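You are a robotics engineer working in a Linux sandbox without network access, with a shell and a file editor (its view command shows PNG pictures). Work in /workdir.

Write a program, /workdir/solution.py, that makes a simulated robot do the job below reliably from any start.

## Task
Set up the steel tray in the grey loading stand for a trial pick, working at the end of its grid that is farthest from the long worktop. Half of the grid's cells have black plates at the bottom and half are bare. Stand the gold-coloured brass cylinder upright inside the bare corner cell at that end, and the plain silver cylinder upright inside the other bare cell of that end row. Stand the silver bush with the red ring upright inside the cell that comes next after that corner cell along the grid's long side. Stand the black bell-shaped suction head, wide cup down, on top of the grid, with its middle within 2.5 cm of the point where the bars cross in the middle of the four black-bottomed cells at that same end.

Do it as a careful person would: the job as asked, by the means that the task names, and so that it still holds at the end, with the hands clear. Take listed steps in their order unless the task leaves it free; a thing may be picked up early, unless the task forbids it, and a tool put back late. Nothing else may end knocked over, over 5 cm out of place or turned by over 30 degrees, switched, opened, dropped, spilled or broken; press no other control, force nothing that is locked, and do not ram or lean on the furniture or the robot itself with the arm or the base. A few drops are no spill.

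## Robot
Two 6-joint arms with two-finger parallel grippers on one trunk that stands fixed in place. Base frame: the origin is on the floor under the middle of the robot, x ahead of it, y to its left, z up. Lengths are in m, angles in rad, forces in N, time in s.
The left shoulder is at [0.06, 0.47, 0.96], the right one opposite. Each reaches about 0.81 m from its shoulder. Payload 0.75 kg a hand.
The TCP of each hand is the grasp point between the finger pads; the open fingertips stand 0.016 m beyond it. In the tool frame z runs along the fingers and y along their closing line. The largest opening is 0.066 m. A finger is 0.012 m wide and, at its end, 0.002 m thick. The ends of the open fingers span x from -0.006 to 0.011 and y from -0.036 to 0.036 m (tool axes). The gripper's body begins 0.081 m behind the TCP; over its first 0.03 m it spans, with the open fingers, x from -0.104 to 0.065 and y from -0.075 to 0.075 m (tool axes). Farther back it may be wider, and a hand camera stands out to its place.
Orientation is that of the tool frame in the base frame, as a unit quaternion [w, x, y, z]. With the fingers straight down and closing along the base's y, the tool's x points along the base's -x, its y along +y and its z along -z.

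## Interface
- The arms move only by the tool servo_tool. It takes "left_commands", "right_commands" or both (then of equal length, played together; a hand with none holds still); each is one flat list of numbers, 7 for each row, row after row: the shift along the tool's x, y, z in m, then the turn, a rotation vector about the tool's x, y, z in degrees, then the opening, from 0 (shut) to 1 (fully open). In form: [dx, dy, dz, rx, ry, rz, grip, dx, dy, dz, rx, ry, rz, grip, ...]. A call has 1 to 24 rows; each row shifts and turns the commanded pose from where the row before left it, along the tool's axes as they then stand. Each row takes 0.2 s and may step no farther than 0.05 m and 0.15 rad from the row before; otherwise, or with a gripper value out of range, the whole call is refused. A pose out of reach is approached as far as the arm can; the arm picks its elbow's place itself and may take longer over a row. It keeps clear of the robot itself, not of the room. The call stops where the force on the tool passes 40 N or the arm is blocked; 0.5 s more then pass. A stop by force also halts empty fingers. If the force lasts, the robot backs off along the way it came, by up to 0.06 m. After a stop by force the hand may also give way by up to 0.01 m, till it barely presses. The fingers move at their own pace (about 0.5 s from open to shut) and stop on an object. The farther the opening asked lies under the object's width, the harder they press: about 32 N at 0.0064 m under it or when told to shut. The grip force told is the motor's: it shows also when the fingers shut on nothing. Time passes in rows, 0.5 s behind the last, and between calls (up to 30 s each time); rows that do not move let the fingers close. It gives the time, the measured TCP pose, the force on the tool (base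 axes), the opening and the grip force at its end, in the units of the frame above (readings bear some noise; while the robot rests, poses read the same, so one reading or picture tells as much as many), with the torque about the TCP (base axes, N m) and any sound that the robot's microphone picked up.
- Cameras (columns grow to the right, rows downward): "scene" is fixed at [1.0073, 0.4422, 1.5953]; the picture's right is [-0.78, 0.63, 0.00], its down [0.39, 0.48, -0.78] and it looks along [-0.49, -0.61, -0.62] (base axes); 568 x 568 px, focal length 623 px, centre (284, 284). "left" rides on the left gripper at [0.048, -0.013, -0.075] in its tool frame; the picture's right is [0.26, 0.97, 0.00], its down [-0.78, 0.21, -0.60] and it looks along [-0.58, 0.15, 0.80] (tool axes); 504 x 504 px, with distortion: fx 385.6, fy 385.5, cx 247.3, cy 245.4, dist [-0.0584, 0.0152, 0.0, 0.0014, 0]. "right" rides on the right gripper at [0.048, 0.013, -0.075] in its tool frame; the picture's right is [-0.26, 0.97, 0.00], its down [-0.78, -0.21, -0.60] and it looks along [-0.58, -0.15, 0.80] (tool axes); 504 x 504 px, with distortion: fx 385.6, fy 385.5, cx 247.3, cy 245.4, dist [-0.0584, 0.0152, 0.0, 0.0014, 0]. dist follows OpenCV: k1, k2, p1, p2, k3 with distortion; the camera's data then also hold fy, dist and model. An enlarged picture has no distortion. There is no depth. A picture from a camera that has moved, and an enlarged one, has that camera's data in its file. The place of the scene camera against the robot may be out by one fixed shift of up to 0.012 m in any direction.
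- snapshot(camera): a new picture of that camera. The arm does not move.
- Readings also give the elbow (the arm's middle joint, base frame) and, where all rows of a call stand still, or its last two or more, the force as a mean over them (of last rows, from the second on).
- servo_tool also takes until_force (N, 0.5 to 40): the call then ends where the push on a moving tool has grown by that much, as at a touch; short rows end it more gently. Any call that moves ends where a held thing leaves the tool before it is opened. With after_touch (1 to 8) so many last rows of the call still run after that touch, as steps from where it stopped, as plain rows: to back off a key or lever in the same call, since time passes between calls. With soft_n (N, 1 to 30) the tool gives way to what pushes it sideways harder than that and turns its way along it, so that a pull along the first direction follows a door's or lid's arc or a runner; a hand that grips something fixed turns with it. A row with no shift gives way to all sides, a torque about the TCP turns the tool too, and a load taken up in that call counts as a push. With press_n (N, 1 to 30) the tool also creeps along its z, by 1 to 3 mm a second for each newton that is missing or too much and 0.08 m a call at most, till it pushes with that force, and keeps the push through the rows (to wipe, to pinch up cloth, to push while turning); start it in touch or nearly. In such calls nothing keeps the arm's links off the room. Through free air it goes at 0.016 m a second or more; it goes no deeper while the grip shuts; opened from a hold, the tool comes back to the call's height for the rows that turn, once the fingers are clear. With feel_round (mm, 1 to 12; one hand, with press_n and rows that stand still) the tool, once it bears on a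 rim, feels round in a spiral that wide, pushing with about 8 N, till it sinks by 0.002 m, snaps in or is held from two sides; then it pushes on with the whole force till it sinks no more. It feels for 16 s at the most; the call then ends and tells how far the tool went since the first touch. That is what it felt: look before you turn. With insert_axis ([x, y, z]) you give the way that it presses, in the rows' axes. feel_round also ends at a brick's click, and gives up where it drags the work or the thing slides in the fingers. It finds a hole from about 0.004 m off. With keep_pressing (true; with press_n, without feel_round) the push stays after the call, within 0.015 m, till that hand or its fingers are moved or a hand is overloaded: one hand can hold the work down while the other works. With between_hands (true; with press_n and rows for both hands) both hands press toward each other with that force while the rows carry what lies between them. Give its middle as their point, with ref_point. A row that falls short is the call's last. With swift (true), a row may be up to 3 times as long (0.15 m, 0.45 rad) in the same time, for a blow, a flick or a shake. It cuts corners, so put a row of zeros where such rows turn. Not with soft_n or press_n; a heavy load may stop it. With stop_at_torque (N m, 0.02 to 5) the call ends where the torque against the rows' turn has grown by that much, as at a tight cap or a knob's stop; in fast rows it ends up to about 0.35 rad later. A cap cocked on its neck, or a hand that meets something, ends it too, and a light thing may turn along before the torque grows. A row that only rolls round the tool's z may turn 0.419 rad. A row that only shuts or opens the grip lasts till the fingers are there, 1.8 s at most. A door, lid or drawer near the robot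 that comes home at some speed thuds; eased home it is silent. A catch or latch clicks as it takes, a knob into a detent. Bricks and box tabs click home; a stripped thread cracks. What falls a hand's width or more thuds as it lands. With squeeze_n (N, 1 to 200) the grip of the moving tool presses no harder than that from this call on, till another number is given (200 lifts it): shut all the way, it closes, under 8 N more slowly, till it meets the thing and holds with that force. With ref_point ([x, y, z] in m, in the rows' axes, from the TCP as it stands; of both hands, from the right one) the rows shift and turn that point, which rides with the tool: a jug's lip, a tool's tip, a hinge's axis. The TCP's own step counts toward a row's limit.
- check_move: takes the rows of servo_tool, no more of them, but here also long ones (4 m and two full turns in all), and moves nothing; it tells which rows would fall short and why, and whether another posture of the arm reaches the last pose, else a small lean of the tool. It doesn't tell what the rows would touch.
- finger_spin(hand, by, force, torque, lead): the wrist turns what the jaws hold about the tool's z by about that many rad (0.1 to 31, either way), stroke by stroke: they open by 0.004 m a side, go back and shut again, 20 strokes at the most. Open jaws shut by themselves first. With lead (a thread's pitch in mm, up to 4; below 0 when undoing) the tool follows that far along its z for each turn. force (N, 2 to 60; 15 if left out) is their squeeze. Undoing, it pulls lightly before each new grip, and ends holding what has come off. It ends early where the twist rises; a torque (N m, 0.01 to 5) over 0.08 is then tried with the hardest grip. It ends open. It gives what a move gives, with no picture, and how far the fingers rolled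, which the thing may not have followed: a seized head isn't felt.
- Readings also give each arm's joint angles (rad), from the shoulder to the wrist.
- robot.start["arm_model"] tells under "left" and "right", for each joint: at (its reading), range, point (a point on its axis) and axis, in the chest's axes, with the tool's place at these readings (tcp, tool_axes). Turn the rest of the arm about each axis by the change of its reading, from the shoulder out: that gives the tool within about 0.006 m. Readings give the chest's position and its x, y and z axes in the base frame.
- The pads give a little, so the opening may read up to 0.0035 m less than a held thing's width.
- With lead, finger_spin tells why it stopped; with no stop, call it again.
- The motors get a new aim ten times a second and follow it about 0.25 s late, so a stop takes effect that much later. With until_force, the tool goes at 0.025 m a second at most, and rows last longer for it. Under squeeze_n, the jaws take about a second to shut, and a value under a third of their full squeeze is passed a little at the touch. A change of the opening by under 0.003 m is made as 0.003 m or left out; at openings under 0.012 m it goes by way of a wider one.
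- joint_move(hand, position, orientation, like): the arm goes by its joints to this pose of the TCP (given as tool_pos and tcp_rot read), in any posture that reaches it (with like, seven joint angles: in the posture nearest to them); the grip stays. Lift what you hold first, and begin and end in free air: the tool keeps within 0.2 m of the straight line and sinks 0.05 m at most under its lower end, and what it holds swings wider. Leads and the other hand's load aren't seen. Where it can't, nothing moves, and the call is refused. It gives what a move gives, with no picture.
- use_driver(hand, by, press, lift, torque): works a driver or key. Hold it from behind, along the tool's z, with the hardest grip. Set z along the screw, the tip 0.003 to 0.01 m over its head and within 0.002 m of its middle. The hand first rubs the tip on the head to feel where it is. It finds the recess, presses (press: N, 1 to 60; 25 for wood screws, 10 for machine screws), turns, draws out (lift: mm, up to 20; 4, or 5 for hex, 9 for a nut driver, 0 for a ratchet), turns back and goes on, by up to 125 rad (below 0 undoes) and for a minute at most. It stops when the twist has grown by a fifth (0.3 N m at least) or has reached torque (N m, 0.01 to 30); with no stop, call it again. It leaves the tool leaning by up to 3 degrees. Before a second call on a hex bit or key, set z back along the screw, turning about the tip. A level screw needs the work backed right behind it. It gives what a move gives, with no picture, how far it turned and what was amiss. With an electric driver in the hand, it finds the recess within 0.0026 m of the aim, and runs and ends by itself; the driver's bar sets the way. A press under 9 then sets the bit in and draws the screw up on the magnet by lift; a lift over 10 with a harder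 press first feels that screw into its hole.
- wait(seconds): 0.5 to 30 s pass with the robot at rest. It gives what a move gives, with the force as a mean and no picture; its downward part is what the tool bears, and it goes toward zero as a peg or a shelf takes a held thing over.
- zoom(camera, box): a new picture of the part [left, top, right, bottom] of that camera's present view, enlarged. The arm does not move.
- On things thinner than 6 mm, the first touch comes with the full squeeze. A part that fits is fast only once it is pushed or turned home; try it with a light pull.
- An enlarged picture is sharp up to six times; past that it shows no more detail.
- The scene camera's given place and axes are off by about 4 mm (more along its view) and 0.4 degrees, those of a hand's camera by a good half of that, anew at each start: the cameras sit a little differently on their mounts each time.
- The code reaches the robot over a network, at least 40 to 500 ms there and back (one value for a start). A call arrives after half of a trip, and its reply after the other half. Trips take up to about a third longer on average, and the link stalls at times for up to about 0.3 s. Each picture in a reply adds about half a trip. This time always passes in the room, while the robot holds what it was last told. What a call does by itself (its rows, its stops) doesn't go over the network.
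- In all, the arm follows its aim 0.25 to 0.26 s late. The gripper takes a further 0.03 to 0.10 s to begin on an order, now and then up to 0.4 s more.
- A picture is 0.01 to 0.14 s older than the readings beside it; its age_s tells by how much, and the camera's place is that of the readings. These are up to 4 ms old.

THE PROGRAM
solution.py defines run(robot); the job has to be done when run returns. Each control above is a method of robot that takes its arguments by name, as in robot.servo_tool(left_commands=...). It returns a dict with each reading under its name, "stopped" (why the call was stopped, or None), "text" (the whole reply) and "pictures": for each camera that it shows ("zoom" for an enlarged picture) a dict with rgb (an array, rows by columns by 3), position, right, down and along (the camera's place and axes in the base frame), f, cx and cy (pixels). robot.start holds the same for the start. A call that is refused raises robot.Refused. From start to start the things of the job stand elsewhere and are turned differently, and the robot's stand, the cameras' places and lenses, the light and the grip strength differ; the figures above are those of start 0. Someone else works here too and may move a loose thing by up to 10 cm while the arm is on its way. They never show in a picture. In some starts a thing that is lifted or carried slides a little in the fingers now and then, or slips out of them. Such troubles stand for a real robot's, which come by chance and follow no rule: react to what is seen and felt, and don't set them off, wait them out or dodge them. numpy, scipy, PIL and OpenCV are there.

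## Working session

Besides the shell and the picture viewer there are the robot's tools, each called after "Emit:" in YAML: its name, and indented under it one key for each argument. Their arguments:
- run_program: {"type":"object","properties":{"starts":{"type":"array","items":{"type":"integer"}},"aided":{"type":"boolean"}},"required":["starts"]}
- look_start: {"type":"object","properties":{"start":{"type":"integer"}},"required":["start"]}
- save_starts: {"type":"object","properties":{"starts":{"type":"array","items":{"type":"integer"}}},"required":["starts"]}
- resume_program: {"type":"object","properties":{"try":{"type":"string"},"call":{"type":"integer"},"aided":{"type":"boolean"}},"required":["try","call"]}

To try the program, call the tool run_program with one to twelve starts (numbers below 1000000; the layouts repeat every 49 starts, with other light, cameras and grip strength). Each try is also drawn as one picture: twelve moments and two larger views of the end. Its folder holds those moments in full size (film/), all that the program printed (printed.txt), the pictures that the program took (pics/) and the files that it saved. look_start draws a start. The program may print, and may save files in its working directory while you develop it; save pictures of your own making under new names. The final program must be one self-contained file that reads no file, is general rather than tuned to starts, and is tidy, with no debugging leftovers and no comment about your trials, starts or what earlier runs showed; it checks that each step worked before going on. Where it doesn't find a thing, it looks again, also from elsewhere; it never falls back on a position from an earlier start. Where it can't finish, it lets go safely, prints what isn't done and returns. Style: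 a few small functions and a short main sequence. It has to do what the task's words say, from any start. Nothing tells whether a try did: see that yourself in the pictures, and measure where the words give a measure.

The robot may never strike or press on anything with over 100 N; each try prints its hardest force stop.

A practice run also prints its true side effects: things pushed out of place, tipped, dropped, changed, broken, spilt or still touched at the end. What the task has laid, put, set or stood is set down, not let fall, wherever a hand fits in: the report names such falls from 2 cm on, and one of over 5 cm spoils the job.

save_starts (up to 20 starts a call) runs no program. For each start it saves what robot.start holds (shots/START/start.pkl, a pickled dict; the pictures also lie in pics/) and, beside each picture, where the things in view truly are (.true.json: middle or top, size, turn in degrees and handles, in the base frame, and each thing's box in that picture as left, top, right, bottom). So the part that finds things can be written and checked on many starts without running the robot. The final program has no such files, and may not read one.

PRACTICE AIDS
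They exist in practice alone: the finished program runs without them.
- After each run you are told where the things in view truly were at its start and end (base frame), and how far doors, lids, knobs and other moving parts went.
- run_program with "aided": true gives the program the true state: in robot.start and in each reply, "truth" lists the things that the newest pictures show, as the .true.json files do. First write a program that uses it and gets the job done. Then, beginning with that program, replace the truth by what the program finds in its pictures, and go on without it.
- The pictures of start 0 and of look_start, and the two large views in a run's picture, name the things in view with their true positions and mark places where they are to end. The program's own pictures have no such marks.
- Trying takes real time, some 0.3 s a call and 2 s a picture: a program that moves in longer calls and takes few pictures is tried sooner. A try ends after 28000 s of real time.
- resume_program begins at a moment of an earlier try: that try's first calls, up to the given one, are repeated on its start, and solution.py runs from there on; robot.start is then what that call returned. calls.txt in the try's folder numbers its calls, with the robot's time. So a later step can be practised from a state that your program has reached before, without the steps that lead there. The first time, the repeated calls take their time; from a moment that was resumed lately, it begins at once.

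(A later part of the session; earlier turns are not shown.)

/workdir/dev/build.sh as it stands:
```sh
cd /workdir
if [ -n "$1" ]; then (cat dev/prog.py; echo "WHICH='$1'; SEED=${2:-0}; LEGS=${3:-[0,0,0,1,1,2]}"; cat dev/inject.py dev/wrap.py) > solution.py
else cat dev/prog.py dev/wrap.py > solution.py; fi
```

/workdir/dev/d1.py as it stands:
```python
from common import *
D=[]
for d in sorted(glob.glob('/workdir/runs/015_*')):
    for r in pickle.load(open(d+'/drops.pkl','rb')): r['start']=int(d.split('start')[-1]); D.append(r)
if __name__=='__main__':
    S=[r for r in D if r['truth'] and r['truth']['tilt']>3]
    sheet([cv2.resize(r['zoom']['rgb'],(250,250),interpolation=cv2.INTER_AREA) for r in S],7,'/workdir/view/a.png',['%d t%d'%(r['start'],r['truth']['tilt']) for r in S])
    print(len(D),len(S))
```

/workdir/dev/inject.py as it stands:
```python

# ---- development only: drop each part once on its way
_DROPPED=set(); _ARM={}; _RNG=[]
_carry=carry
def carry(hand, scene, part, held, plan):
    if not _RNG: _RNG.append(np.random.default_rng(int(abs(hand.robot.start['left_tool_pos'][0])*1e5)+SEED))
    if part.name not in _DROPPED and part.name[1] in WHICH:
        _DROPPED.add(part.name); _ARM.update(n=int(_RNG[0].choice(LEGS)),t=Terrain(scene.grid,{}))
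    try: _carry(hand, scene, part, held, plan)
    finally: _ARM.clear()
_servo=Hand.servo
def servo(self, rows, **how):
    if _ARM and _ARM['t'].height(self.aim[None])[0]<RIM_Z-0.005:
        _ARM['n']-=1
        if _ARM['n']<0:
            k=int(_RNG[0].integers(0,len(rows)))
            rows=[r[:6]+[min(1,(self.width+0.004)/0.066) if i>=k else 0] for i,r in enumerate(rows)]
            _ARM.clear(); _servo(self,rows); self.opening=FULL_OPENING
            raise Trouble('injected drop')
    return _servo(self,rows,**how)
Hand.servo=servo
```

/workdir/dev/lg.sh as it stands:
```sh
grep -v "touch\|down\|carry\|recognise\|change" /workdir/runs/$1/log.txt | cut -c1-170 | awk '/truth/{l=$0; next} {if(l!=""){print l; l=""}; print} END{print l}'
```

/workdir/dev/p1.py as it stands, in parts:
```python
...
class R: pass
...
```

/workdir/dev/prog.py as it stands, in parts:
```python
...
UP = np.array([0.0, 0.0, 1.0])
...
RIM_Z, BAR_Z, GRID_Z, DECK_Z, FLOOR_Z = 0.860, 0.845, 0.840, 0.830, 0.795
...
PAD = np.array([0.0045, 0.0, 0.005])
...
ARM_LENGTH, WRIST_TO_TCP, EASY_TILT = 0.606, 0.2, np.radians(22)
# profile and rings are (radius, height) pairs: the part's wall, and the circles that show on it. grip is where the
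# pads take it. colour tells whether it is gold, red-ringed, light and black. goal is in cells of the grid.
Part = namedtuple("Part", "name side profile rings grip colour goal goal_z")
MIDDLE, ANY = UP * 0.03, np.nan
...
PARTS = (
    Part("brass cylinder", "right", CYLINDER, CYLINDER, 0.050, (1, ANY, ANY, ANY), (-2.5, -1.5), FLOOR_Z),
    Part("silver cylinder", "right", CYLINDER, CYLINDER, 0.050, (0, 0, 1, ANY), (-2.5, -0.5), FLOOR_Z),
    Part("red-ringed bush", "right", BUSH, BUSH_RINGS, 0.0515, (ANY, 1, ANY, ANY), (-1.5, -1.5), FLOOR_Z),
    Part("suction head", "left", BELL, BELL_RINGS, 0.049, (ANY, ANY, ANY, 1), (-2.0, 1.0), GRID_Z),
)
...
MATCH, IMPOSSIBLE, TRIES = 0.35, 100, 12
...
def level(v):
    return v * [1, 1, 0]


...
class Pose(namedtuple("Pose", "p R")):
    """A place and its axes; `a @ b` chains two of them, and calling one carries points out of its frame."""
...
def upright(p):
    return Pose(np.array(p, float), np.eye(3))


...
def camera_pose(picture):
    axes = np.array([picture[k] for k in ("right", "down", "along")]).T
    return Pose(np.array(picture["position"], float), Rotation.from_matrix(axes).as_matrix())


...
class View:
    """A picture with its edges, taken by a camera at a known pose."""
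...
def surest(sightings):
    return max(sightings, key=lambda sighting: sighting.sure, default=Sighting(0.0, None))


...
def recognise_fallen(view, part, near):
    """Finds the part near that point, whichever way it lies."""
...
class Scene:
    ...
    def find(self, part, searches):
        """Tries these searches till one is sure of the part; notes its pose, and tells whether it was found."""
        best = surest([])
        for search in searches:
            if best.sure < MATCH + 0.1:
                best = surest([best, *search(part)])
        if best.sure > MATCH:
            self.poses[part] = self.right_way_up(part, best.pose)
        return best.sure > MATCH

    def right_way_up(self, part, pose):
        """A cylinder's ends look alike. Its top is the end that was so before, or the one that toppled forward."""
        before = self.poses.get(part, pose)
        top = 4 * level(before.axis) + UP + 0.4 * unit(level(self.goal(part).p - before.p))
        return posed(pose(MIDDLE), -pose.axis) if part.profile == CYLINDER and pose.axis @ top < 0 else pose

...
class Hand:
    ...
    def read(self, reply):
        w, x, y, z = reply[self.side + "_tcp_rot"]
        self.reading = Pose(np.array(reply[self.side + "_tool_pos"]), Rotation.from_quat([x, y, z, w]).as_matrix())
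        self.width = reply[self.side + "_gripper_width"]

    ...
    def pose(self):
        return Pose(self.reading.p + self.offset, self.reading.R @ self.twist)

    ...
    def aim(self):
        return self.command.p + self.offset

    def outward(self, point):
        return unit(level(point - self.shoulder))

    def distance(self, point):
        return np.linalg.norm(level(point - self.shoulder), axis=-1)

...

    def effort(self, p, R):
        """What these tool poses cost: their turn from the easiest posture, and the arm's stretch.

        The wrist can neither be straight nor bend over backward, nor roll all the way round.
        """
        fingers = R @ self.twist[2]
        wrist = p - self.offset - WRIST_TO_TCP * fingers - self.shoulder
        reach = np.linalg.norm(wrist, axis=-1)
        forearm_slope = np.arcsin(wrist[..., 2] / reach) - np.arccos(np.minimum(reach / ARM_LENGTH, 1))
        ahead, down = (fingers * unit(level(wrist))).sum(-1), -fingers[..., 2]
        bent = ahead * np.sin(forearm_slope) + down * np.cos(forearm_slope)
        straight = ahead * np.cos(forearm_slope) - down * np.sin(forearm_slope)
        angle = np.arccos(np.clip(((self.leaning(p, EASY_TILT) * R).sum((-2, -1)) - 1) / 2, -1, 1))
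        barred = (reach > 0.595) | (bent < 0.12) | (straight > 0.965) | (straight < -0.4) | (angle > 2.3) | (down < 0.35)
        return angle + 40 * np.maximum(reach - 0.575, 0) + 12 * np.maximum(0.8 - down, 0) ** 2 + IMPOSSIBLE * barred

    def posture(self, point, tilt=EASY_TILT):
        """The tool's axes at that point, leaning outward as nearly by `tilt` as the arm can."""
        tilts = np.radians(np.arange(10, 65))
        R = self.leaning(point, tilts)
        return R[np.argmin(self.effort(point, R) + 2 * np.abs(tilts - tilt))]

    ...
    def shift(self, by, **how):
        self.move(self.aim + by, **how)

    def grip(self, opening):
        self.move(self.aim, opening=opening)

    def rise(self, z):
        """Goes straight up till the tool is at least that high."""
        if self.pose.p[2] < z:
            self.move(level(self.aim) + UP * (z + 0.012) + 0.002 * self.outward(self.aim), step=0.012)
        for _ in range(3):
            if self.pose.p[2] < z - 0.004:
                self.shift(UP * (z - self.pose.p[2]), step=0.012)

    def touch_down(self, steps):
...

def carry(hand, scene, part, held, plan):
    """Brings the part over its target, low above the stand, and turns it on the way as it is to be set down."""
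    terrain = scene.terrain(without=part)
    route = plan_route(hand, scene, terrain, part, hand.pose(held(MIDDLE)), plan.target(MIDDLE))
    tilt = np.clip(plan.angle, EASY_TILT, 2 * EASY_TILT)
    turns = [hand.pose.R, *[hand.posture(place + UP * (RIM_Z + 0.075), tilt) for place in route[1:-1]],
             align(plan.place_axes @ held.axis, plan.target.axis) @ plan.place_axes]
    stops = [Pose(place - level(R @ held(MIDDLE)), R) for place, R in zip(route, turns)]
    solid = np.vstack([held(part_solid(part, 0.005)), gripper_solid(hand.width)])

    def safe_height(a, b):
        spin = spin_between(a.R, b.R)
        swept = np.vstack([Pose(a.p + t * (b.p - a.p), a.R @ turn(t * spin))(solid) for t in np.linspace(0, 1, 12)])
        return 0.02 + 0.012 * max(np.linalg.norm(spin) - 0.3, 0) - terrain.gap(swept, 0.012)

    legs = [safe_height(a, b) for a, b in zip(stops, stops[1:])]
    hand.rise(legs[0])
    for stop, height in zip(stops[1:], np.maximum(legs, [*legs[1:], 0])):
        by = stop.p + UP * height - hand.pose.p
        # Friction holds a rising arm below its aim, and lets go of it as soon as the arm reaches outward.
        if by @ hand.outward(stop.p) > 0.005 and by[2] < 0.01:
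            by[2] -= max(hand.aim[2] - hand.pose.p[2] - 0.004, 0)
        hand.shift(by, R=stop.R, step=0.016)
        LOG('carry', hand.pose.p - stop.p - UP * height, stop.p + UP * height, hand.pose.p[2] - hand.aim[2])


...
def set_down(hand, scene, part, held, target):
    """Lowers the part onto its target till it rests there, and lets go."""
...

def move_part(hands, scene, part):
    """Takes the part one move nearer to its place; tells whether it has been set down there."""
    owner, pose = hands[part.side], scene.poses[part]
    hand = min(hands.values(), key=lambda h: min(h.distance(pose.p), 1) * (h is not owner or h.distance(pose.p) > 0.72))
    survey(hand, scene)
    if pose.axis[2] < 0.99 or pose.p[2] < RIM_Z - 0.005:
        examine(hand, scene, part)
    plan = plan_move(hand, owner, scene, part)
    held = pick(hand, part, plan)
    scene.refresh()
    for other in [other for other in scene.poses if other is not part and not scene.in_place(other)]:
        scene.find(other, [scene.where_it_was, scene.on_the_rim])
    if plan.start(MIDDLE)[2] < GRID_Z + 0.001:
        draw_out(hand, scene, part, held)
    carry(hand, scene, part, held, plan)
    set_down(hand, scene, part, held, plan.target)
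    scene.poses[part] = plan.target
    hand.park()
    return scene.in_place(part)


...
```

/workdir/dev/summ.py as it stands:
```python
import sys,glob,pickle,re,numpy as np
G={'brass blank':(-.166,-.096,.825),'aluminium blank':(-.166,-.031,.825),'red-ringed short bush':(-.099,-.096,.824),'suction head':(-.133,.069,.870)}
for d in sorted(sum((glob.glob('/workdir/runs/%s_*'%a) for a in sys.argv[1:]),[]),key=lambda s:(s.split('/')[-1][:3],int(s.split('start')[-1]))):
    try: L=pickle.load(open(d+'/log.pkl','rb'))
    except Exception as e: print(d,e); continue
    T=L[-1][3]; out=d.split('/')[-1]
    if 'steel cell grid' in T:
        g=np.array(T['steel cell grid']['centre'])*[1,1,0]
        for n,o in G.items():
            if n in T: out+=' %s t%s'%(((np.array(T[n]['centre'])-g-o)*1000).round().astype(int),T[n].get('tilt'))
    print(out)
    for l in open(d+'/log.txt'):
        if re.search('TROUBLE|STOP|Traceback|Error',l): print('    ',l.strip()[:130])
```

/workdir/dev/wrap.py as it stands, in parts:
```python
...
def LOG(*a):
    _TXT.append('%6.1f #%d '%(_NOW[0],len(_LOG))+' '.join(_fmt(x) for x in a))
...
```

```bash
cd /workdir/dev && head -30 p1.py && cat > d7.py <<'E'
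from p1 import *
from d1 import D
rng=np.random.default_rng(0)
for r in D[int(sys.argv[1])::2]:
    if not r['truth']: continue
    grid=Pose(*r['grid']); Z=View(r['zoom'],upright(r['shift'])@camera_pose(r['zoom']))
    g=[x for x in r['all'] if x['name']=='steel cell grid'][0]
    c=np.array(r['truth']['centre'])
    m=c+level(grid.p-g['centre'])+Z.camera.R@[*rng.uniform(-.015,.015,2),rng.uniform(-.015,.015)]
    out='%d part %d tilt %d z %.3f:'%(r['start'],r['part'],r['truth']['tilt'],c[2])
    for k in range(4):
        if k in (r['part'],1,3):
            s=recognise_fallen(Z,PARTS[k],m)
            out+='  %s%d=%.2f'%('*' if k==r['part'] else '',k,s.sure)
    print(out,flush=True)
E
(OMP_NUM_THREADS=1 OPENBLAS_NUM_THREADS=1 timeout 560 python d7.py 0 > /tmp/d70.txt 2>&1 & OMP_NUM_THREADS=1 OPENBLAS_NUM_THREADS=1 timeout 560 python d7.py 1 > /tmp/d71.txt 2>&1; wait); sort -k3,3n /tmp/d70.txt /tmp/d71.txt
```

```text
from common import *
import prog, time, sys
from prog import *
prog.LOG=lambda *a:None
TN=['brass blank','aluminium blank','red-ringed short bush','suction head']
class R: pass
def setup(i):
    s=load(i); T=truth(i); r=R(); r.start=s
    hands={k:Hand(r,k) for k in('left','right')}
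    sc=Scene.__new__(Scene); sc.grid=upright(np.array(T['steel cell grid']['centre'])+[0.0005,0.002,0.023])
    sc.poses={p:upright(np.array(T[n]['centre'])*[1,1,0]+UP*RIM_Z) for p,n in zip(PARTS,TN)}
    return hands,sc
def desc(h,R,p):
    z=R[:,2]; o=h.outward(p); return 't%d y%d'%(np.degrees(np.arccos(-z[2])),np.degrees(np.arctan2(np.cross(o,z)[2],o@z)))
if __name__=='__main__':
  for i in range(int(sys.argv[1]),49,2):
    hands,sc=setup(i); out='%2d'%i; t0=time.time()
    for p in PARTS:
        h=hands[p.side]
        try:
            pl=plan_move(h,h,sc,p)
            out+=' | %s r%.2f g%d c%.1f %s > %s'%('' if np.linalg.norm(pl.target.p-sc.goal(p).p)<.01 else 'RIM',h.distance(pl.start.p),np.degrees(pl.angle),pl.cost,desc(h,pl.pick_axes,pl.start.p).split()[1],desc(h,pl.place_axes,pl.target.p).split()[1])+('' if pl.grip.cost==0 else ' tight')
        except Trouble as e: out+=' | NONE'
        sc.poses[p]=sc.goal(p)
    print(out,round(time.time()-t0,1))
24 part 0 tilt 0 z 0.862:  *0=0.80  1=0.42  3=0.16
25 part 0 tilt 90 z 0.849:  *0=0.66  1=0.38  3=0.26
26 part 0 tilt 0 z 0.862:  *0=0.74  1=0.35  3=0.40
28 part 0 tilt 0 z 0.890:  *0=0.85  1=0.49  3=0.12
29 part 0 tilt 0 z 0.862:  *0=0.78  1=0.28  3=0.19
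30 part 0 tilt 86 z 0.848:  *0=0.76  1=0.39  3=0.34
33 part 0 tilt 0 z 0.890:  *0=0.80  1=0.33  3=0.07
35 part 0 tilt 9 z 0.861:  *0=0.79  1=0.50  3=0.17
44 part 0 tilt 0 z 0.890:  *0=0.83  1=0.41  3=0.06
45 part 0 tilt 0 z 0.890:  *0=0.83  1=0.48  3=0.15
24 part 1 tilt 75 z 0.853:  *1=0.73  3=0.45
25 part 1 tilt 77 z 0.853:  *1=0.86  3=0.25
26 part 1 tilt 90 z 0.878:  *1=0.70  3=0.15
28 part 1 tilt 10 z 0.861:  *1=0.74  3=0.00
29 part 1 tilt 0 z 0.890:  *1=0.73  3=0.34
30 part 1 tilt 79 z 0.852:  *1=0.76  3=0.23
33 part 1 tilt 0 z 0.862:  *1=0.77  3=0.14
35 part 1 tilt 58 z 0.859:  *1=0.81  3=0.15
44 part 1 tilt 86 z 0.849:  *1=0.72  3=0.21
45 part 1 tilt 104 z 0.856:  *1=0.70  3=0.14
24 part 2 tilt 79 z 0.854:  1=0.50  *2=0.57  3=0.19
25 part 2 tilt 90 z 0.847:  1=0.52  *2=0.61  3=0.14
26 part 2 tilt 80 z 0.854:  1=0.55  *2=0.60  3=0.25
28 part 2 tilt 0 z 0.889:  1=0.69  *2=0.59  3=0.00
29 part 2 tilt 90 z 0.846:  1=0.71  *2=0.57  3=0.25
30 part 2 tilt 88 z 0.847:  1=0.50  *2=0.53  3=0.20
33 part 2 tilt 0 z 0.889:  1=0.78  *2=0.67  3=0.17
35 part 2 tilt 5 z 0.859:  1=0.73  *2=0.69  3=0.21
44 part 2 tilt 0 z 0.889:  1=0.59  *2=0.62  3=0.07
45 part 2 tilt 79 z 0.854:  1=0.46  *2=0.56  3=0.19
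24 part 3 tilt 180 z 0.835:  1=0.40  *3=0.48
25 part 3 tilt 14 z 0.865:  1=0.47  *3=0.77
26 part 3 tilt 77 z 0.863:  1=0.41  *3=0.46
28 part 3 tilt 77 z 0.863:  1=0.59  *3=0.52
29 part 3 tilt 0 z 0.890:  1=0.39  *3=0.61
30 part 3 tilt 12 z 0.864:  1=0.42  *3=0.75
33 part 3 tilt 15 z 0.865:  1=0.52  *3=0.56
35 part 3 tilt 16 z 0.866:  1=0.33  *3=0.50
44 part 3 tilt 15 z 0.865:  1=0.44  *3=0.57
45 part 3 tilt 0 z 0.890:  1=0.60  *3=0.69
```

```bash
cd /workdir && python - <<'E'
s=open('dev/prog.py').read()
def rep(a,b,n=1):
    global s
    assert s.count(a)==n,(a,s.count(a))
    s=s.replace(a,b)
rep('''# pads take it. colour tells whether it is gold, red-ringed, light and black. goal is in cells of the grid.
Part = namedtuple("Part", "name side profile rings grip colour goal goal_z")''','''# pads take it. colour tells whether it is gold, red-ringed, light and black; match is the least at which a search
# takes a thing for this part. goal is in cells of the grid.
Part = namedtuple("Part", "name side profile rings grip colour match goal goal_z")''')
rep('(1, ANY, ANY, ANY), (-2.5','(1, ANY, ANY, ANY), 0.45, (-2.5')
rep('(0, 0, 1, ANY), (-2.5','(0, 0, 1, ANY), 0.5, (-2.5')
rep('(ANY, 1, ANY, ANY), (-1.5','(ANY, 1, ANY, ANY), 0.28, (-1.5')
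rep('(ANY, ANY, ANY, 1), (-2.0','(ANY, ANY, ANY, 1), 0.36, (-2.0')
rep('''        best = surest([])
        for search in searches:
            if best.sure < MATCH + 0.1:
                best = surest([best, *search(part)])
        if best.sure > MATCH:
            self.poses[part] = self.right_way_up(part, best.pose)
        return best.sure > MATCH
''','''        best = surest([])
        for search in searches:
            if best.sure < part.match + 0.08:
                best = surest([best, *(seen for seen in search(part) if seen.pose and self.is_free(part, seen.pose))])
        if best.sure > part.match:
            self.poses[part] = self.right_way_up(part, best.pose)
        return best.sure > part.match

    def is_free(self, part, pose):
        others = [there(MIDDLE) for other, there in self.poses.items() if other is not part]
        return all(np.linalg.norm(pose(MIDDLE) - middle) > 0.027 for middle in others)
''')
rep('''        # Friction holds a rising arm below its aim, and lets go of it as soon as the arm reaches outward.
        if by @ hand.outward(stop.p) > 0.005 and by[2] < 0.01:
            by[2] -= max(hand.aim[2] - hand.pose.p[2] - 0.004, 0)
        hand.shift(by, R=stop.R, step=0.016)
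''','''        # Friction holds the arm well below its aim while it rises or draws in, and lets go when it reaches outward.
        sag = hand.aim[2] - hand.pose.p[2]
        reaching = by @ hand.outward(stop.p) > 0.005 and by[2] < 0.01
        coming_sag = min(sag, 0.01) if reaching else max(sag, 0.036 * hand.distance(stop.p))
        hand.shift(by + UP * (coming_sag - sag), R=stop.R, step=0.016)
''')
open('dev/prog.py','w').write(s)
E
sh dev/build.sh
```

```text
(no output)
```

Emit:
run_program:
  starts: [19,39,40,41,42,43,46,47]
  aided: true

```text
start 19: the program ran to its end; ended at 375 s after 262 calls; force stops 2, the hardest at 40 N; side effects: none; picture: runs/022_start19/film.png
truly, at the start (base frame, m): red-ringed short bush middle [0.506, -0.284, 0.889], turned 79.0 degrees; second outer open grid cell top [0.599, -0.098, 0.795], turned 90.0 degrees; aluminium blank middle [0.708, -0.277, 0.89], turned -11.0 degrees; first inner open grid cell top [0.532, -0.033, 0.795], turned 90.0 degrees; brass blank middle [0.431, -0.252, 0.89], turned 67.0 degrees; first outer open grid cell top [0.532, -0.098, 0.795], turned 90.0 degrees; suction head middle [0.489, 0.281, 0.89], turned 139.0 degrees; steel cell grid middle [0.698, -0.002, 0.817], turned 90.0 degrees; vent button middle [0.489, 0.281, 0.922], slid to -0.0 (shut 0.0, open 0.003); black nest plate middle [0.599, 0.063, 0.8], turned 90.0 degrees
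truly, at the end (base frame, m): red-ringed short bush middle [0.601, -0.103, 0.824], turned 90.0 degrees; second outer open grid cell top [0.599, -0.098, 0.795], turned 90.0 degrees; aluminium blank middle [0.536, -0.038, 0.825], turned 7.0 degrees; first inner open grid cell top [0.532, -0.033, 0.795], turned 90.0 degrees; brass blank middle [0.535, -0.102, 0.825], turned 73.0 degrees; first outer open grid cell top [0.532, -0.098, 0.795], turned 90.0 degrees; suction head middle [0.569, 0.059, 0.87], turned 128.0 degrees; steel cell grid middle [0.697, -0.003, 0.817], turned 90.0 degrees
truly, parts that move: vent button slides from 0 (shut) to 3 (open) mm: -0 at the start, -0 to -0 on the way, -0 at the end; sliding carrier plate slides from 0 (shut) to 240 (open) mm: 0 at the start, 0 to 0.1 on the way, 0.1 at the end

start 39: the program ran to its end; ended at 298 s after 177 calls; force stops 0; side effects: none; picture: runs/022_start39/film.png
truly, at the start (base frame, m): red-ringed short bush middle [0.446, -0.268, 0.889], turned -99.0 degrees; second outer open grid cell top [0.599, -0.098, 0.795], turned 90.0 degrees; aluminium blank middle [0.526, -0.295, 0.89], turned -123.0 degrees; first inner open grid cell top [0.532, -0.033, 0.795], turned 90.0 degrees; brass blank middle [0.355, -0.294, 0.89], turned -69.0 degrees; first outer open grid cell top [0.532, -0.098, 0.795], turned 90.0 degrees; suction head middle [0.495, 0.285, 0.89], turned 160.0 degrees; steel cell grid middle [0.698, -0.001, 0.817], turned 90.0 degrees; vent button middle [0.495, 0.285, 0.922], slid to -0.0 (shut 0.0, open 0.003); black nest plate middle [0.599, 0.064, 0.8], turned 90.0 degrees
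truly, at the end (base frame, m): red-ringed short bush middle [0.602, -0.096, 0.824], turned -100.0 degrees; second outer open grid cell top [0.599, -0.098, 0.795], turned 90.0 degrees; aluminium blank middle [0.533, -0.032, 0.825], turned -103.0 degrees; first inner open grid cell top [0.532, -0.033, 0.795], turned 90.0 degrees; brass blank middle [0.533, -0.096, 0.825], turned -59.0 degrees; first outer open grid cell top [0.532, -0.098, 0.795], turned 90.0 degrees; suction head middle [0.565, 0.065, 0.87], turned 139.0 degrees; steel cell grid middle [0.698, -0.001, 0.817], turned 90.0 degrees
truly, parts that move: vent button slides from 0 (shut) to 3 (open) mm: -0 at the start, -0 to -0 on the way, -0 at the end; sliding carrier plate slides from 0 (shut) to 240 (open) mm: 0 at the start, 0 to 0.1 on the way, 0.1 at the end

start 40: the program ran to its end; ended at 288 s after 193 calls; force stops 0; side effects: none; picture: runs/022_start40/film.png
truly, at the start (base frame, m): red-ringed short bush middle [0.393, -0.313, 0.889], turned -89.0 degrees; second outer open grid cell top [0.599, -0.148, 0.795], turned 90.0 degrees; aluminium blank middle [0.613, -0.349, 0.89], turned -11.0 degrees; first inner open grid cell top [0.532, -0.083, 0.795], turned 90.0 degrees; brass blank middle [0.301, -0.329, 0.89], turned 107.0 degrees; first outer open grid cell top [0.532, -0.148, 0.795], turned 90.0 degrees; suction head middle [0.557, 0.224, 0.89], turned 172.0 degrees; steel cell grid middle [0.698, -0.052, 0.817], turned 90.0 degrees; vent button middle [0.557, 0.224, 0.922], slid to -0.0 (shut 0.0, open 0.003); black nest plate middle [0.599, 0.013, 0.8], turned 90.0 degrees
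truly, at the end (base frame, m): red-ringed short bush middle [0.602, -0.146, 0.824], turned -79.0 degrees; second outer open grid cell top [0.599, -0.148, 0.795], turned 90.0 degrees; aluminium blank middle [0.533, -0.081, 0.825], turned 19.0 degrees; brass blank middle [0.531, -0.146, 0.825], turned 101.0 degrees; first outer open grid cell top [0.532, -0.148, 0.795], turned 90.0 degrees; suction head middle [0.567, 0.014, 0.87], turned 161.0 degrees; steel cell grid middle [0.698, -0.051, 0.817], turned 90.0 degrees
truly, parts that move: vent button slides from 0 (shut) to 3 (open) mm: -0 at the start, -0 to -0 on the way, -0 at the end; sliding carrier plate slides from 0 (shut) to 240 (open) mm: 0 at the start, 0 to 0 on the way, 0 at the end

start 41: the program ran to its end; ended at 265 s after 196 calls; force stops 0; side effects: none; picture: runs/022_start41/film.png
truly, at the start (base frame, m): red-ringed short bush middle [0.551, -0.296, 0.889], turned 4.0 degrees; second outer open grid cell top [0.599, -0.098, 0.795], turned 90.0 degrees; aluminium blank middle [0.691, -0.297, 0.89], turned -148.0 degrees; first inner open grid cell top [0.532, -0.033, 0.795], turned 90.0 degrees; brass blank middle [0.359, -0.284, 0.89], turned 75.0 degrees; first outer open grid cell top [0.532, -0.098, 0.795], turned 90.0 degrees; suction head middle [0.437, 0.252, 0.89], turned 47.0 degrees; steel cell grid middle [0.698, -0.001, 0.817], turned 90.0 degrees; vent button middle [0.437, 0.252, 0.922], slid to -0.0 (shut 0.0, open 0.003); black nest plate middle [0.599, 0.064, 0.8], turned 90.0 degrees
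truly, at the end (base frame, m): red-ringed short bush middle [0.602, -0.097, 0.824], turned 27.0 degrees; second outer open grid cell top [0.599, -0.098, 0.795], turned 90.0 degrees; aluminium blank middle [0.535, -0.032, 0.825], turned -129.0 degrees; first inner open grid cell top [0.532, -0.033, 0.795], turned 90.0 degrees; brass blank middle [0.534, -0.097, 0.825], turned 84.0 degrees; first outer open grid cell top [0.532, -0.098, 0.795], turned 90.0 degrees; suction head middle [0.567, 0.059, 0.87], turned 38.0 degrees; steel cell grid middle [0.696, -0.003, 0.817], turned 90.0 degrees
truly, parts that move: vent button slides from 0 (shut) to 3 (open) mm: -0 at the start, -0 to -0 on the way, -0 at the end; sliding carrier plate slides from 0 (shut) to 240 (open) mm: 0 at the start, 0 to 0.1 on the way, 0.1 at the end

start 42: the program ran to its end; ended at 333 s after 216 calls; force stops 0; side effects: none; picture: runs/022_start42/film.png
truly, at the start (base frame, m): red-ringed short bush middle [0.486, -0.328, 0.889], turned 105.0 degrees; aluminium blank middle [0.601, -0.306, 0.89], turned -123.0 degrees; brass blank middle [0.334, -0.267, 0.89], turned 17.0 degrees; suction head middle [0.568, 0.222, 0.89], turned 40.0 degrees; steel cell grid middle [0.698, -0.052, 0.817], turned 90.0 degrees; vent button middle [0.568, 0.222, 0.922], slid to -0.0 (shut 0.0, open 0.003); black nest plate middle [0.599, 0.013, 0.8], turned 90.0 degrees
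truly, at the end (base frame, m): red-ringed short bush middle [0.601, -0.151, 0.824], turned 110.0 degrees; aluminium blank middle [0.534, -0.085, 0.825], turned -103.0 degrees; brass blank middle [0.534, -0.148, 0.825], turned 7.0 degrees; suction head middle [0.567, 0.014, 0.87], turned 29.0 degrees; steel cell grid middle [0.697, -0.052, 0.817], turned 90.0 degrees
truly, parts that move: vent button slides from 0 (shut) to 3 (open) mm: -0 at the start, -0 to -0 on the way, -0 at the end; sliding carrier plate slides from 0 (shut) to 240 (open) mm: 0 at the start, 0 to 0 on the way, 0 at the end

start 43: the program ran to its end; ended at 250 s after 169 calls; force stops 0; side effects: none; picture: runs/022_start43/film.png
truly, at the start (base frame, m): red-ringed short bush middle [0.446, -0.26, 0.889], turned 71.0 degrees; second outer open grid cell top [0.599, -0.098, 0.795], turned 90.0 degrees; aluminium blank middle [0.616, -0.249, 0.89], turned 147.0 degrees; brass blank middle [0.296, -0.22, 0.89], turned -94.0 degrees; suction head middle [0.521, 0.263, 0.89], turned 103.0 degrees; steel cell grid middle [0.698, -0.002, 0.817], turned 90.0 degrees; vent button middle [0.521, 0.263, 0.922], slid to -0.0 (shut 0.0, open 0.003); black nest plate middle [0.599, 0.063, 0.8], turned 90.0 degrees
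truly, at the end (base frame, m): red-ringed short bush middle [0.602, -0.098, 0.824], turned 72.0 degrees; second outer open grid cell top [0.599, -0.098, 0.795], turned 90.0 degrees; aluminium blank middle [0.534, -0.033, 0.825], turned 167.0 degrees; brass blank middle [0.534, -0.097, 0.825], turned -104.0 degrees; first outer open grid cell top [0.532, -0.098, 0.795], turned 90.0 degrees; suction head middle [0.569, 0.061, 0.87], turned 93.0 degrees; steel cell grid middle [0.698, -0.002, 0.817], turned 90.0 degrees
truly, parts that move: vent button slides from 0 (shut) to 3 (open) mm: -0 at the start, -0 to -0 on the way, -0 at the end; sliding carrier plate slides from 0 (shut) to 240 (open) mm: 0 at the start, 0 to 0 on the way, 0 at the end

start 46: the program ran to its end; ended at 225 s after 177 calls; force stops 0; side effects: none; picture: runs/022_start46/film.png
truly, at the start (base frame, m): red-ringed short bush middle [0.346, -0.226, 0.889], turned -177.0 degrees; aluminium blank middle [0.669, -0.275, 0.89], turned -106.0 degrees; brass blank middle [0.374, -0.299, 0.89], turned 11.0 degrees; suction head middle [0.443, 0.25, 0.89], turned -42.0 degrees; steel cell grid middle [0.698, -0.002, 0.817], turned 90.0 degrees; vent button middle [0.443, 0.25, 0.922], slid to -0.0 (shut 0.0, open 0.003); black nest plate middle [0.599, 0.063, 0.8], turned 90.0 degrees
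truly, at the end (base frame, m): red-ringed short bush middle [0.6, -0.097, 0.824], turned 174.0 degrees; second outer open grid cell top [0.599, -0.098, 0.795], turned 90.0 degrees; aluminium blank middle [0.533, -0.031, 0.825], turned -87.0 degrees; brass blank middle [0.533, -0.096, 0.825], turned 22.0 degrees; suction head middle [0.571, 0.061, 0.87], turned -53.0 degrees; steel cell grid middle [0.698, -0.001, 0.817], turned 90.0 degrees
truly, parts that move: vent button slides from 0 (shut) to 3 (open) mm: -0 at the start, -0 to -0 on the way, -0 at the end; sliding carrier plate slides from 0 (shut) to 240 (open) mm: 0 at the start, 0 to 0 on the way, 0 at the end

start 47: the program ran to its end; ended at 230 s after 179 calls; force stops 0; side effects: none; picture: runs/022_start47/film.png
truly, at the start (base frame, m): red-ringed short bush middle [0.515, -0.263, 0.889], turned 83.0 degrees; second outer open grid cell top [0.599, -0.098, 0.795], turned 90.0 degrees; aluminium blank middle [0.649, -0.259, 0.89], turned 105.0 degrees; first inner open grid cell top [0.532, -0.033, 0.795], turned 90.0 degrees; brass blank middle [0.391, -0.246, 0.89], turned 52.0 degrees; first outer open grid cell top [0.532, -0.098, 0.795], turned 90.0 degrees; suction head middle [0.517, 0.268, 0.89], turned 84.0 degrees; steel cell grid middle [0.698, -0.002, 0.817], turned 90.0 degrees; vent button middle [0.517, 0.268, 0.922], slid to -0.0 (shut 0.0, open 0.003); black nest plate middle [0.599, 0.063, 0.8], turned 90.0 degrees
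truly, at the end (base frame, m): red-ringed short bush middle [0.599, -0.095, 0.824], turned 94.0 degrees; second outer open grid cell top [0.599, -0.098, 0.795], turned 90.0 degrees; aluminium blank middle [0.53, -0.029, 0.825], turned 125.0 degrees; first inner open grid cell top [0.532, -0.033, 0.795], turned 90.0 degrees; brass blank middle [0.536, -0.092, 0.825], turned 65.0 degrees; first outer open grid cell top [0.532, -0.098, 0.795], turned 90.0 degrees; suction head middle [0.571, 0.063, 0.87], turned 66.0 degrees; steel cell grid middle [0.697, 0.0, 0.817], turned 90.0 degrees
truly, parts that move: vent button slides from 0 (shut) to 3 (open) mm: -0 at the start, -0 to -0 on the way, -0 at the end; sliding carrier plate slides from 0 (shut) to 240 (open) mm: 0 at the start, 0 to 0 on the way, 0 at the end
```

```bash
cd /workdir; python dev/summ.py 022; python dev/c1.py 022; grep -n "STOP" -B14 runs/022_start19/log.txt | grep -v recognise | cut -c1-150
```

```text
022_start19 [ 4 -3  0] t0 [ 5 -4  0] t0 [ 3 -4  0] t0 [ 5 -7  0] t0
     50.9 #35 STOP stopped in row 3 (right hand): the force on the tool passed its limit at 40 N (the readings are from after the stop)
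     50.9 #36 TROUBLE stopped in row 3 (right hand): the force on the tool passed its limit at 40 N (the readings are from after the st
     140.7 #81 STOP stopped in row 3 (right hand): the force on the tool passed its limit at 40 N (the readings are from after the stop
     140.7 #82 TROUBLE stopped in row 3 (right hand): the force on the tool passed its limit at 40 N (the readings are from after the s
022_start39 [1 1 0] t0 [1 0 0] t0 [3 1 0] t0 [ 0 -3  0] t0
022_start40 [-1  1  0] t0 [1 1 0] t0 [3 1 0] t0 [ 2 -4  0] t0
     35.1 #19 TROUBLE it is not where it was expected
022_start41 [4 2 0] t0 [5 2 0] t0 [5 2 0] t0 [ 4 -7  0] t0
     94.3 #67 TROUBLE the grip is askew
022_start42 [3 0 0] t0 [ 3 -2  0] t0 [ 3 -3  0] t0 [ 3 -3  0] t0
     165.6 #106 TROUBLE it is not where it was expected
     203.3 #130 STOP stopped in row 1 (right hand): the held thing left the tool; the commanded pose is now the measured one
     203.3 #131 TROUBLE stopped in row 1 (right hand): the held thing left the tool; the commanded pose is now the measured one
022_start43 [2 1 0] t0 [2 0 0] t0 [3 0 0] t0 [ 4 -6  0] t0
022_start46 [1 1 0] t0 [1 1 0] t0 [1 0 0] t0 [ 6 -7  0] t0
022_start47 [5 4 0] t0 [-1  2  0] t0 [1 1 0] t0 [ 7 -6  0] t0
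err -13.7 radial    -3 dq   -19 prev dq     5 lag -35.8 dist 0.62 F 38.5 47 81
err  -8.2 radial   -39 dq  -141 prev dq     0 lag -31.1 dist 0.62 F 26.4 41 96
err  -7.6 radial    36 dq   171 prev dq   115 lag -17.6 dist 0.60 F 32.3 47 40
err  -7.4 radial     7 dq    -1 prev dq   -18 lag -17.4 dist 0.62 F  7.1 47 83
err  -6.8 radial    28 dq   115 prev dq    78 lag -16.8 dist 0.57 F 26.2 47 39
err  -6.6 radial    42 dq   196 prev dq   129 lag -16.6 dist 0.60 F 27.7 41 35
err  -6.5 radial    26 dq    78 prev dq    63 lag -16.5 dist 0.54 F 24.8 47 38
err  -6.0 radial    22 dq    63 prev dq    96 lag -16.0 dist 0.52 F 22.9 47 37
err  -5.3 radial    31 dq   110 prev dq    75 lag -15.3 dist 0.64 F 23.5 41 102
err  -4.9 radial     8 dq    24 prev dq    -1 lag -14.9 dist 0.63 F 33.3 47 84
err  -4.7 radial    17 dq   136 prev dq    24 lag -14.7 dist 0.65 F 37.6 47 85
err  -4.5 radial    37 dq   129 prev dq   101 lag -14.5 dist 0.56 F 21.5 41 34
err  -4.4 radial    31 dq    96 prev dq   141 lag -14.4 dist 0.50 F 21.9 47 36
err  -4.1 radial    -3 dq   -18 prev dq   -19 lag -39.8 dist 0.62 F  9.0 47 82
err  10.4 radial    40 dq    90 prev dq    -6 lag   0.4 dist 0.51 F 17.7 39 157
err  10.6 radial    35 dq    72 prev dq   -16 lag   0.6 dist 0.47 F 14.7 41 174
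err  10.8 radial    28 dq    57 prev dq    -7 lag   0.8 dist 0.53 F 18.8 47 160
err  10.9 radial    35 dq    55 prev dq    -3 lag   0.9 dist 0.51 F 17.9 42 156
err  11.9 radial    30 dq    62 prev dq   -15 lag   1.9 dist 0.58 F 18.9 40 172
err  13.7 radial     2 dq     3 prev dq     4 lag  -7.5 dist 0.60 F 20.9 19 125
err  13.9 radial    41 dq    75 prev dq   -14 lag   3.9 dist 0.52 F 15.4 19 203
err  17.9 radial    15 dq    16 prev dq  -112 lag   7.9 dist 0.57 F 18.1 19 165
189 [-4.82 -1.    0.    1.6  10.28] [20.8532971  29.55687703 36.62310721]
20-  43.5 #29    truth brass bla [0.428, -0.252, 0.904] 3
21-  44.3 #30    truth brass bla [0.428, -0.252, 0.912] 3
22-  45.6 #31    truth brass bla [0.477, -0.239, 0.917] 1
23-  45.6 #32 carry [-2.4  1.6  5.2] [ 0.473 -0.242  0.936] -0.004835
24-  47.0 #32    truth brass bla [0.535, -0.227, 0.911] 1
25-  47.0 #33 carry [ 2.   0.8 -0.7] [ 0.526 -0.229  0.936] -0.00557
26-  48.2 #33    truth brass bla [0.582, -0.215, 0.912] 1
27-  48.2 #34 carry [ 0.9 -0.1 -0.8] [ 0.574 -0.217  0.937] -0.006398
28-  49.6 #34    truth brass bla [0.635, -0.202, 0.909] 2
29-  49.6 #35 carry [ 1.8 -0.7 -3.3] [ 0.626 -0.203  0.937] -0.009725
30-  50.9 #35    truth brass bla [0.61, -0.187, 0.882] 3
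31:  50.9 #35 STOP stopped in row 3 (right hand): the force on the tool passed its limit at 40 N (the readings are from after the stop); the commanded
--
109- 121.9 #67 sight brass cylinder [-3.7 -1.6  0.1] [-1.3  1.  -0. ] 0.6727
110- 124.1 #69 sight brass cylinder [-0.6  1.2  0.7] [ 0.3 -0.4  0. ] 0.7432
111- 126.3 #70 miss [ 0.9 -0.8 -0.8]
112- 127.8 #72 sight brass cylinder [-0.7  0.2  0.5] [ 0.4  0.2 -0. ] 0.7257
113- 127.8 #72 held [ 0.9 -0.8  0.2] 0.0347
121- 139.2 #80    truth brass bla [0.609, -0.187, 0.902] 2
122- 140.7 #81    truth brass bla [0.589, -0.168, 0.88] 4
123: 140.7 #81 STOP stopped in row 3 (right hand): the force on the tool passed its limit at 40 N (the readings are from after the stop); the commande
```

```bash
cd /workdir && sh dev/lg.sh 022_start41 | sed -n '/#5[0-9] plan/,/#9[0-9] held/p' | cut -c1-150; echo; sh dev/lg.sh 022_start42 | sed -n '/#10[0-9] /,/#17[0-9] /p' | cut -c1-150 | head -40
```

```text
  75.1 #57 plan 1.061 0.05 32 pick [ 0.49  0.18 -0.85] [-0.8  -0.29 -0.52] to [ 0.526 -0.028  0.795] [0. 0. 1.] [ 0.41  0.34 -0.85]
  86.2 #60 sight silver cylinder [-0.3  4.5 -0.1] [ 0.9 -1.3 -0. ] 0.786
  88.7 #62 sight silver cylinder [-0.4 -0.5  0.6] [-0.1 -0.1 -0. ] 0.7662
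  93.2 #65 miss [ 0.9 -1.   7.3]
  94.3 #67 sight silver cylinder [ 0.4 -0.1 -0.1] [-0.6  1.6  0. ] 0.6955
  94.3 #67 held [-6.  -0.7 -6.8] 0.0343
  94.3 #67 TROUBLE the grip is askew
  99.7 #71    truth aluminium [0.694, -0.296, 0.89] 0
 107.1 #81 plan 1.087 0.05 34 pick [ 0.52  0.19 -0.83] [-0.78 -0.29 -0.55] to [ 0.526 -0.028  0.795] [0. 0. 1.] [ 0.43  0.36 -0.83]
 117.6 #84 sight silver cylinder [-0.6  4.3  0. ] [ 0.9 -1.5 -0. ] 0.7615
 119.9 #86 sight silver cylinder [-0.1 -0.5  0.2] [-0.1  0.  -0. ] 0.7469
 124.3 #89 miss [-0.4 -1.   3. ]
 125.9 #91 sight silver cylinder [0.6 0.1 0.2] [-0.5  1.7  0. ] 0.7019
 125.9 #91 held [-2.7 -0.8 -3.2] 0.0341

 152.9 #101 plan 0.5741 0.0515 22 pick [ 0.33  0.12 -0.93] [-0.88 -0.32 -0.35] to [ 0.582 -0.158  0.795] [ 0. -0.  1.] [ 0.32  0.19 -0.93]
 162.9 #104 sight red-ringed bush [1.5 3.8 0.9] [-1.1  1.1  0. ] 0.6074
 165.6 #104    truth red-ringe [0.424, -0.337, 0.889] 0
 165.6 #106 sight red-ringed bush [  4.6 -14.7   9.5] [-0.1  0.2  0. ] 0.09514
 165.6 #106 TROUBLE it is not where it was expected
 171.7 #115 plan 0.6127 0.0515 22 pick [ 0.34  0.11 -0.93] [-0.88 -0.32 -0.36] to [ 0.582 -0.158  0.795] [ 0. -0.  1.] [ 0.32  0.19 -0.93]
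 184.2 #118 sight red-ringed bush [2.5 4.7 1. ] [-0.5  1.2 -0. ] 0.6403
 187.0 #120 sight red-ringed bush [ 0.3  0.6 -0.1] [ 0.6 -0.4 -0. ] 0.6164
 192.0 #123 miss [-3.7 -1.9 -2.1]
 193.8 #125 sight red-ringed bush [ 0.8  0.3 -0.5] [ 0.3 -0.6  0. ] 0.5092
 193.8 #125 held [ 4.4 -0.3  0.6] 0.025
 203.3 #130    truth red-ringe [0.512, -0.309, 0.889] 0
 203.3 #130 STOP stopped in row 1 (right hand): the held thing left the tool; the commanded pose is now the measured one
 203.3 #131 SHORT []
 203.3 #131 TROUBLE stopped in row 1 (right hand): the held thing left the tool; the commanded pose is now the measured one
 211.1 #142 plan 0.4756 0.0515 22 pick [ 0.34  0.12 -0.93] [-0.88 -0.32 -0.36] to [ 0.582 -0.158  0.795] [ 0. -0.  1.] [ 0.32  0.19 -0.93]
 224.7 #145 sight red-ringed bush [0.1 4.1 1. ] [-1.   1.7 -0. ] 0.5854
 227.4 #147 sight red-ringed bush [0.4 0.4 0.1] [ 0.7 -0.6 -0. ] 0.5813
 232.6 #150 miss [-4.  -1.1 -3.4]
 234.3 #152 sight red-ringed bush [ 1.2 -0.5 -0.9] [ 0.7 -1.1 -0. ] 0.5196
 234.3 #152 held [ 4.6 -0.5  2.4] 0.025
 247.2 #159    truth red-ringe [0.601, -0.148, 0.888] 1
 247.2 #161 inhand [-1.1  0.4  0.1] [-1.1  1.4 -0. ] 0.5966
 247.2 #161 grid [1.2 0.3 0.4] [ 0.4 -0.1  0.1] 0.5722 312
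 247.2 #161 lean [-0.6  1.7  0. ]
 258.8 #168    truth red-ringe [0.602, -0.151, 0.824] 2
 281.6 #184 fingers [ 0.5 -0.9  1.4] 0.499
 281.6 #184 grid [-16.1 -12.4  -4.3] [-0.8 -0.9 -0.4] 0.6835 638
 281.6 #184 plan 1.032 0.049 38 pick [ 0.52 -0.3  -0.8 ] [-0.7  0.4 -0.6] to [0.549 0.006 0.84 ] [-0. -0.  1.] [ 0.47 -0.4  -0.79]
 289.3 #187 sight suction head [ 3.5 -4.3 -2.7] [-0.2 -1.4 -0. ] 0.646
 291.9 #189 sight suction head [-0.8  0.1  0.2] [-0.2 -0.3 -0. ] 0.5427
 297.1 #192 miss [ 1.4 -0.4  6.4]
 298.9 #194 sight suction head [-0.2  0.  -0.1] [-0.2 -0.1 -0. ] 0.5377
 298.9 #194 held [-5.   0.5 -4.4] 0.0538
 310.1 #200    truth suction h [0.566, 0.013, 0.892] 2
 310.1 #202 inhand [ 0.2 -0.2  0. ] [ 1.8  2.  -0. ] 0.5015
 310.1 #202 grid [-0.8  0.6  4.7] [0.1 0.8 0.2] 0.6578 210
 310.1 #202 lean [1.7 0.8 0. ]
 318.2 #207    truth suction h [0.567, 0.015, 0.87] 1
```

```bash
cd /workdir && python - <<'E'
s=open('dev/prog.py').read()
def rep(a,b,n=1):
    global s
    assert s.count(a)==n,(a,s.count(a))
    s=s.replace(a,b)
rep('''    def effort(self, p, R):
        """What these tool poses cost: their turn from the easiest posture, and the arm's stretch.
''','''    def effort(self, p, R, stretch=0.575):
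        """What these tool poses cost: their turn from the easiest posture, and the wrist's reach beyond `stretch`.
''')
rep('''        barred = (reach > 0.595) | (bent < 0.12) | (straight > 0.965) | (straight < -0.4) | (angle > 2.3) | (down < 0.35)
        return angle + 40 * np.maximum(reach - 0.575, 0) + 12 * np.maximum(0.8 - down, 0) ** 2 + IMPOSSIBLE * barred
''','''        barred = (reach > 0.595) | (angle > 2.3) | (down < 0.35)
        barred |= (bent < 0.12) | (straight > 0.965) | (straight < -0.4)
        return angle + 40 * np.maximum(reach - stretch, 0) + 12 * np.maximum(0.8 - down, 0) ** 2 + IMPOSSIBLE * barred
''')
rep('''    def posture(self, point, tilt=EASY_TILT):''','''    def posture(self, point, tilt=EASY_TILT, stretch=0.575):''')
rep('self.effort(point, R) + 2','self.effort(point, R, stretch) + 2')
rep('''    turns = [hand.pose.R, *[hand.posture(place + UP * (RIM_Z + 0.075), tilt) for place in route[1:-1]],
''','''    # With the elbow nearly straight, the joints' friction reads as a force that stops the arm.
    turns = [hand.pose.R, *[hand.posture(place + UP * (RIM_Z + 0.075), tilt, 0.53) for place in route[1:-1]],
''')
rep('''    for _ in range(3):
        miss = pose(hold) - hand.pose(PAD)
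        if np.linalg.norm(miss) > 0.0015:
''','''    for allowed in (0.0015, 0.0015, 0.0015, 0.003, 0.003, 0.004, 0.004):
        miss = pose(hold) - hand.pose(PAD)
        if np.linalg.norm(miss) > allowed:
''')
rep('''    carry(hand, scene, part, held, plan)
    set_down(hand, scene, part, held, plan.target)
    scene.poses[part] = plan.target
''','''    deliver(hand, scene, part, held, plan)
    scene.poses[part] = plan.target
''')
rep('''def move_part(''','''def deliver(hand, scene, part, held, plan):
    """Carries the part to its target and sets it down; after a hitch it starts anew, if the part is still held."""
    for tries_left in (2, 1, 0):
        try:
            carry(hand, scene, part, held, plan)
            return set_down(hand, scene, part, held, plan.target)
        except Trouble as trouble:
            LOG('TROUBLE (held?)', str(trouble), hand.width)
            if not tries_left or hand.opening > 0 or abs(hand.width - plan.grip.width) > 0.004:
                raise


def move_part(''')
open('dev/prog.py','w').write(s)
E
sh dev/build.sh
```

```text
(no output)
```

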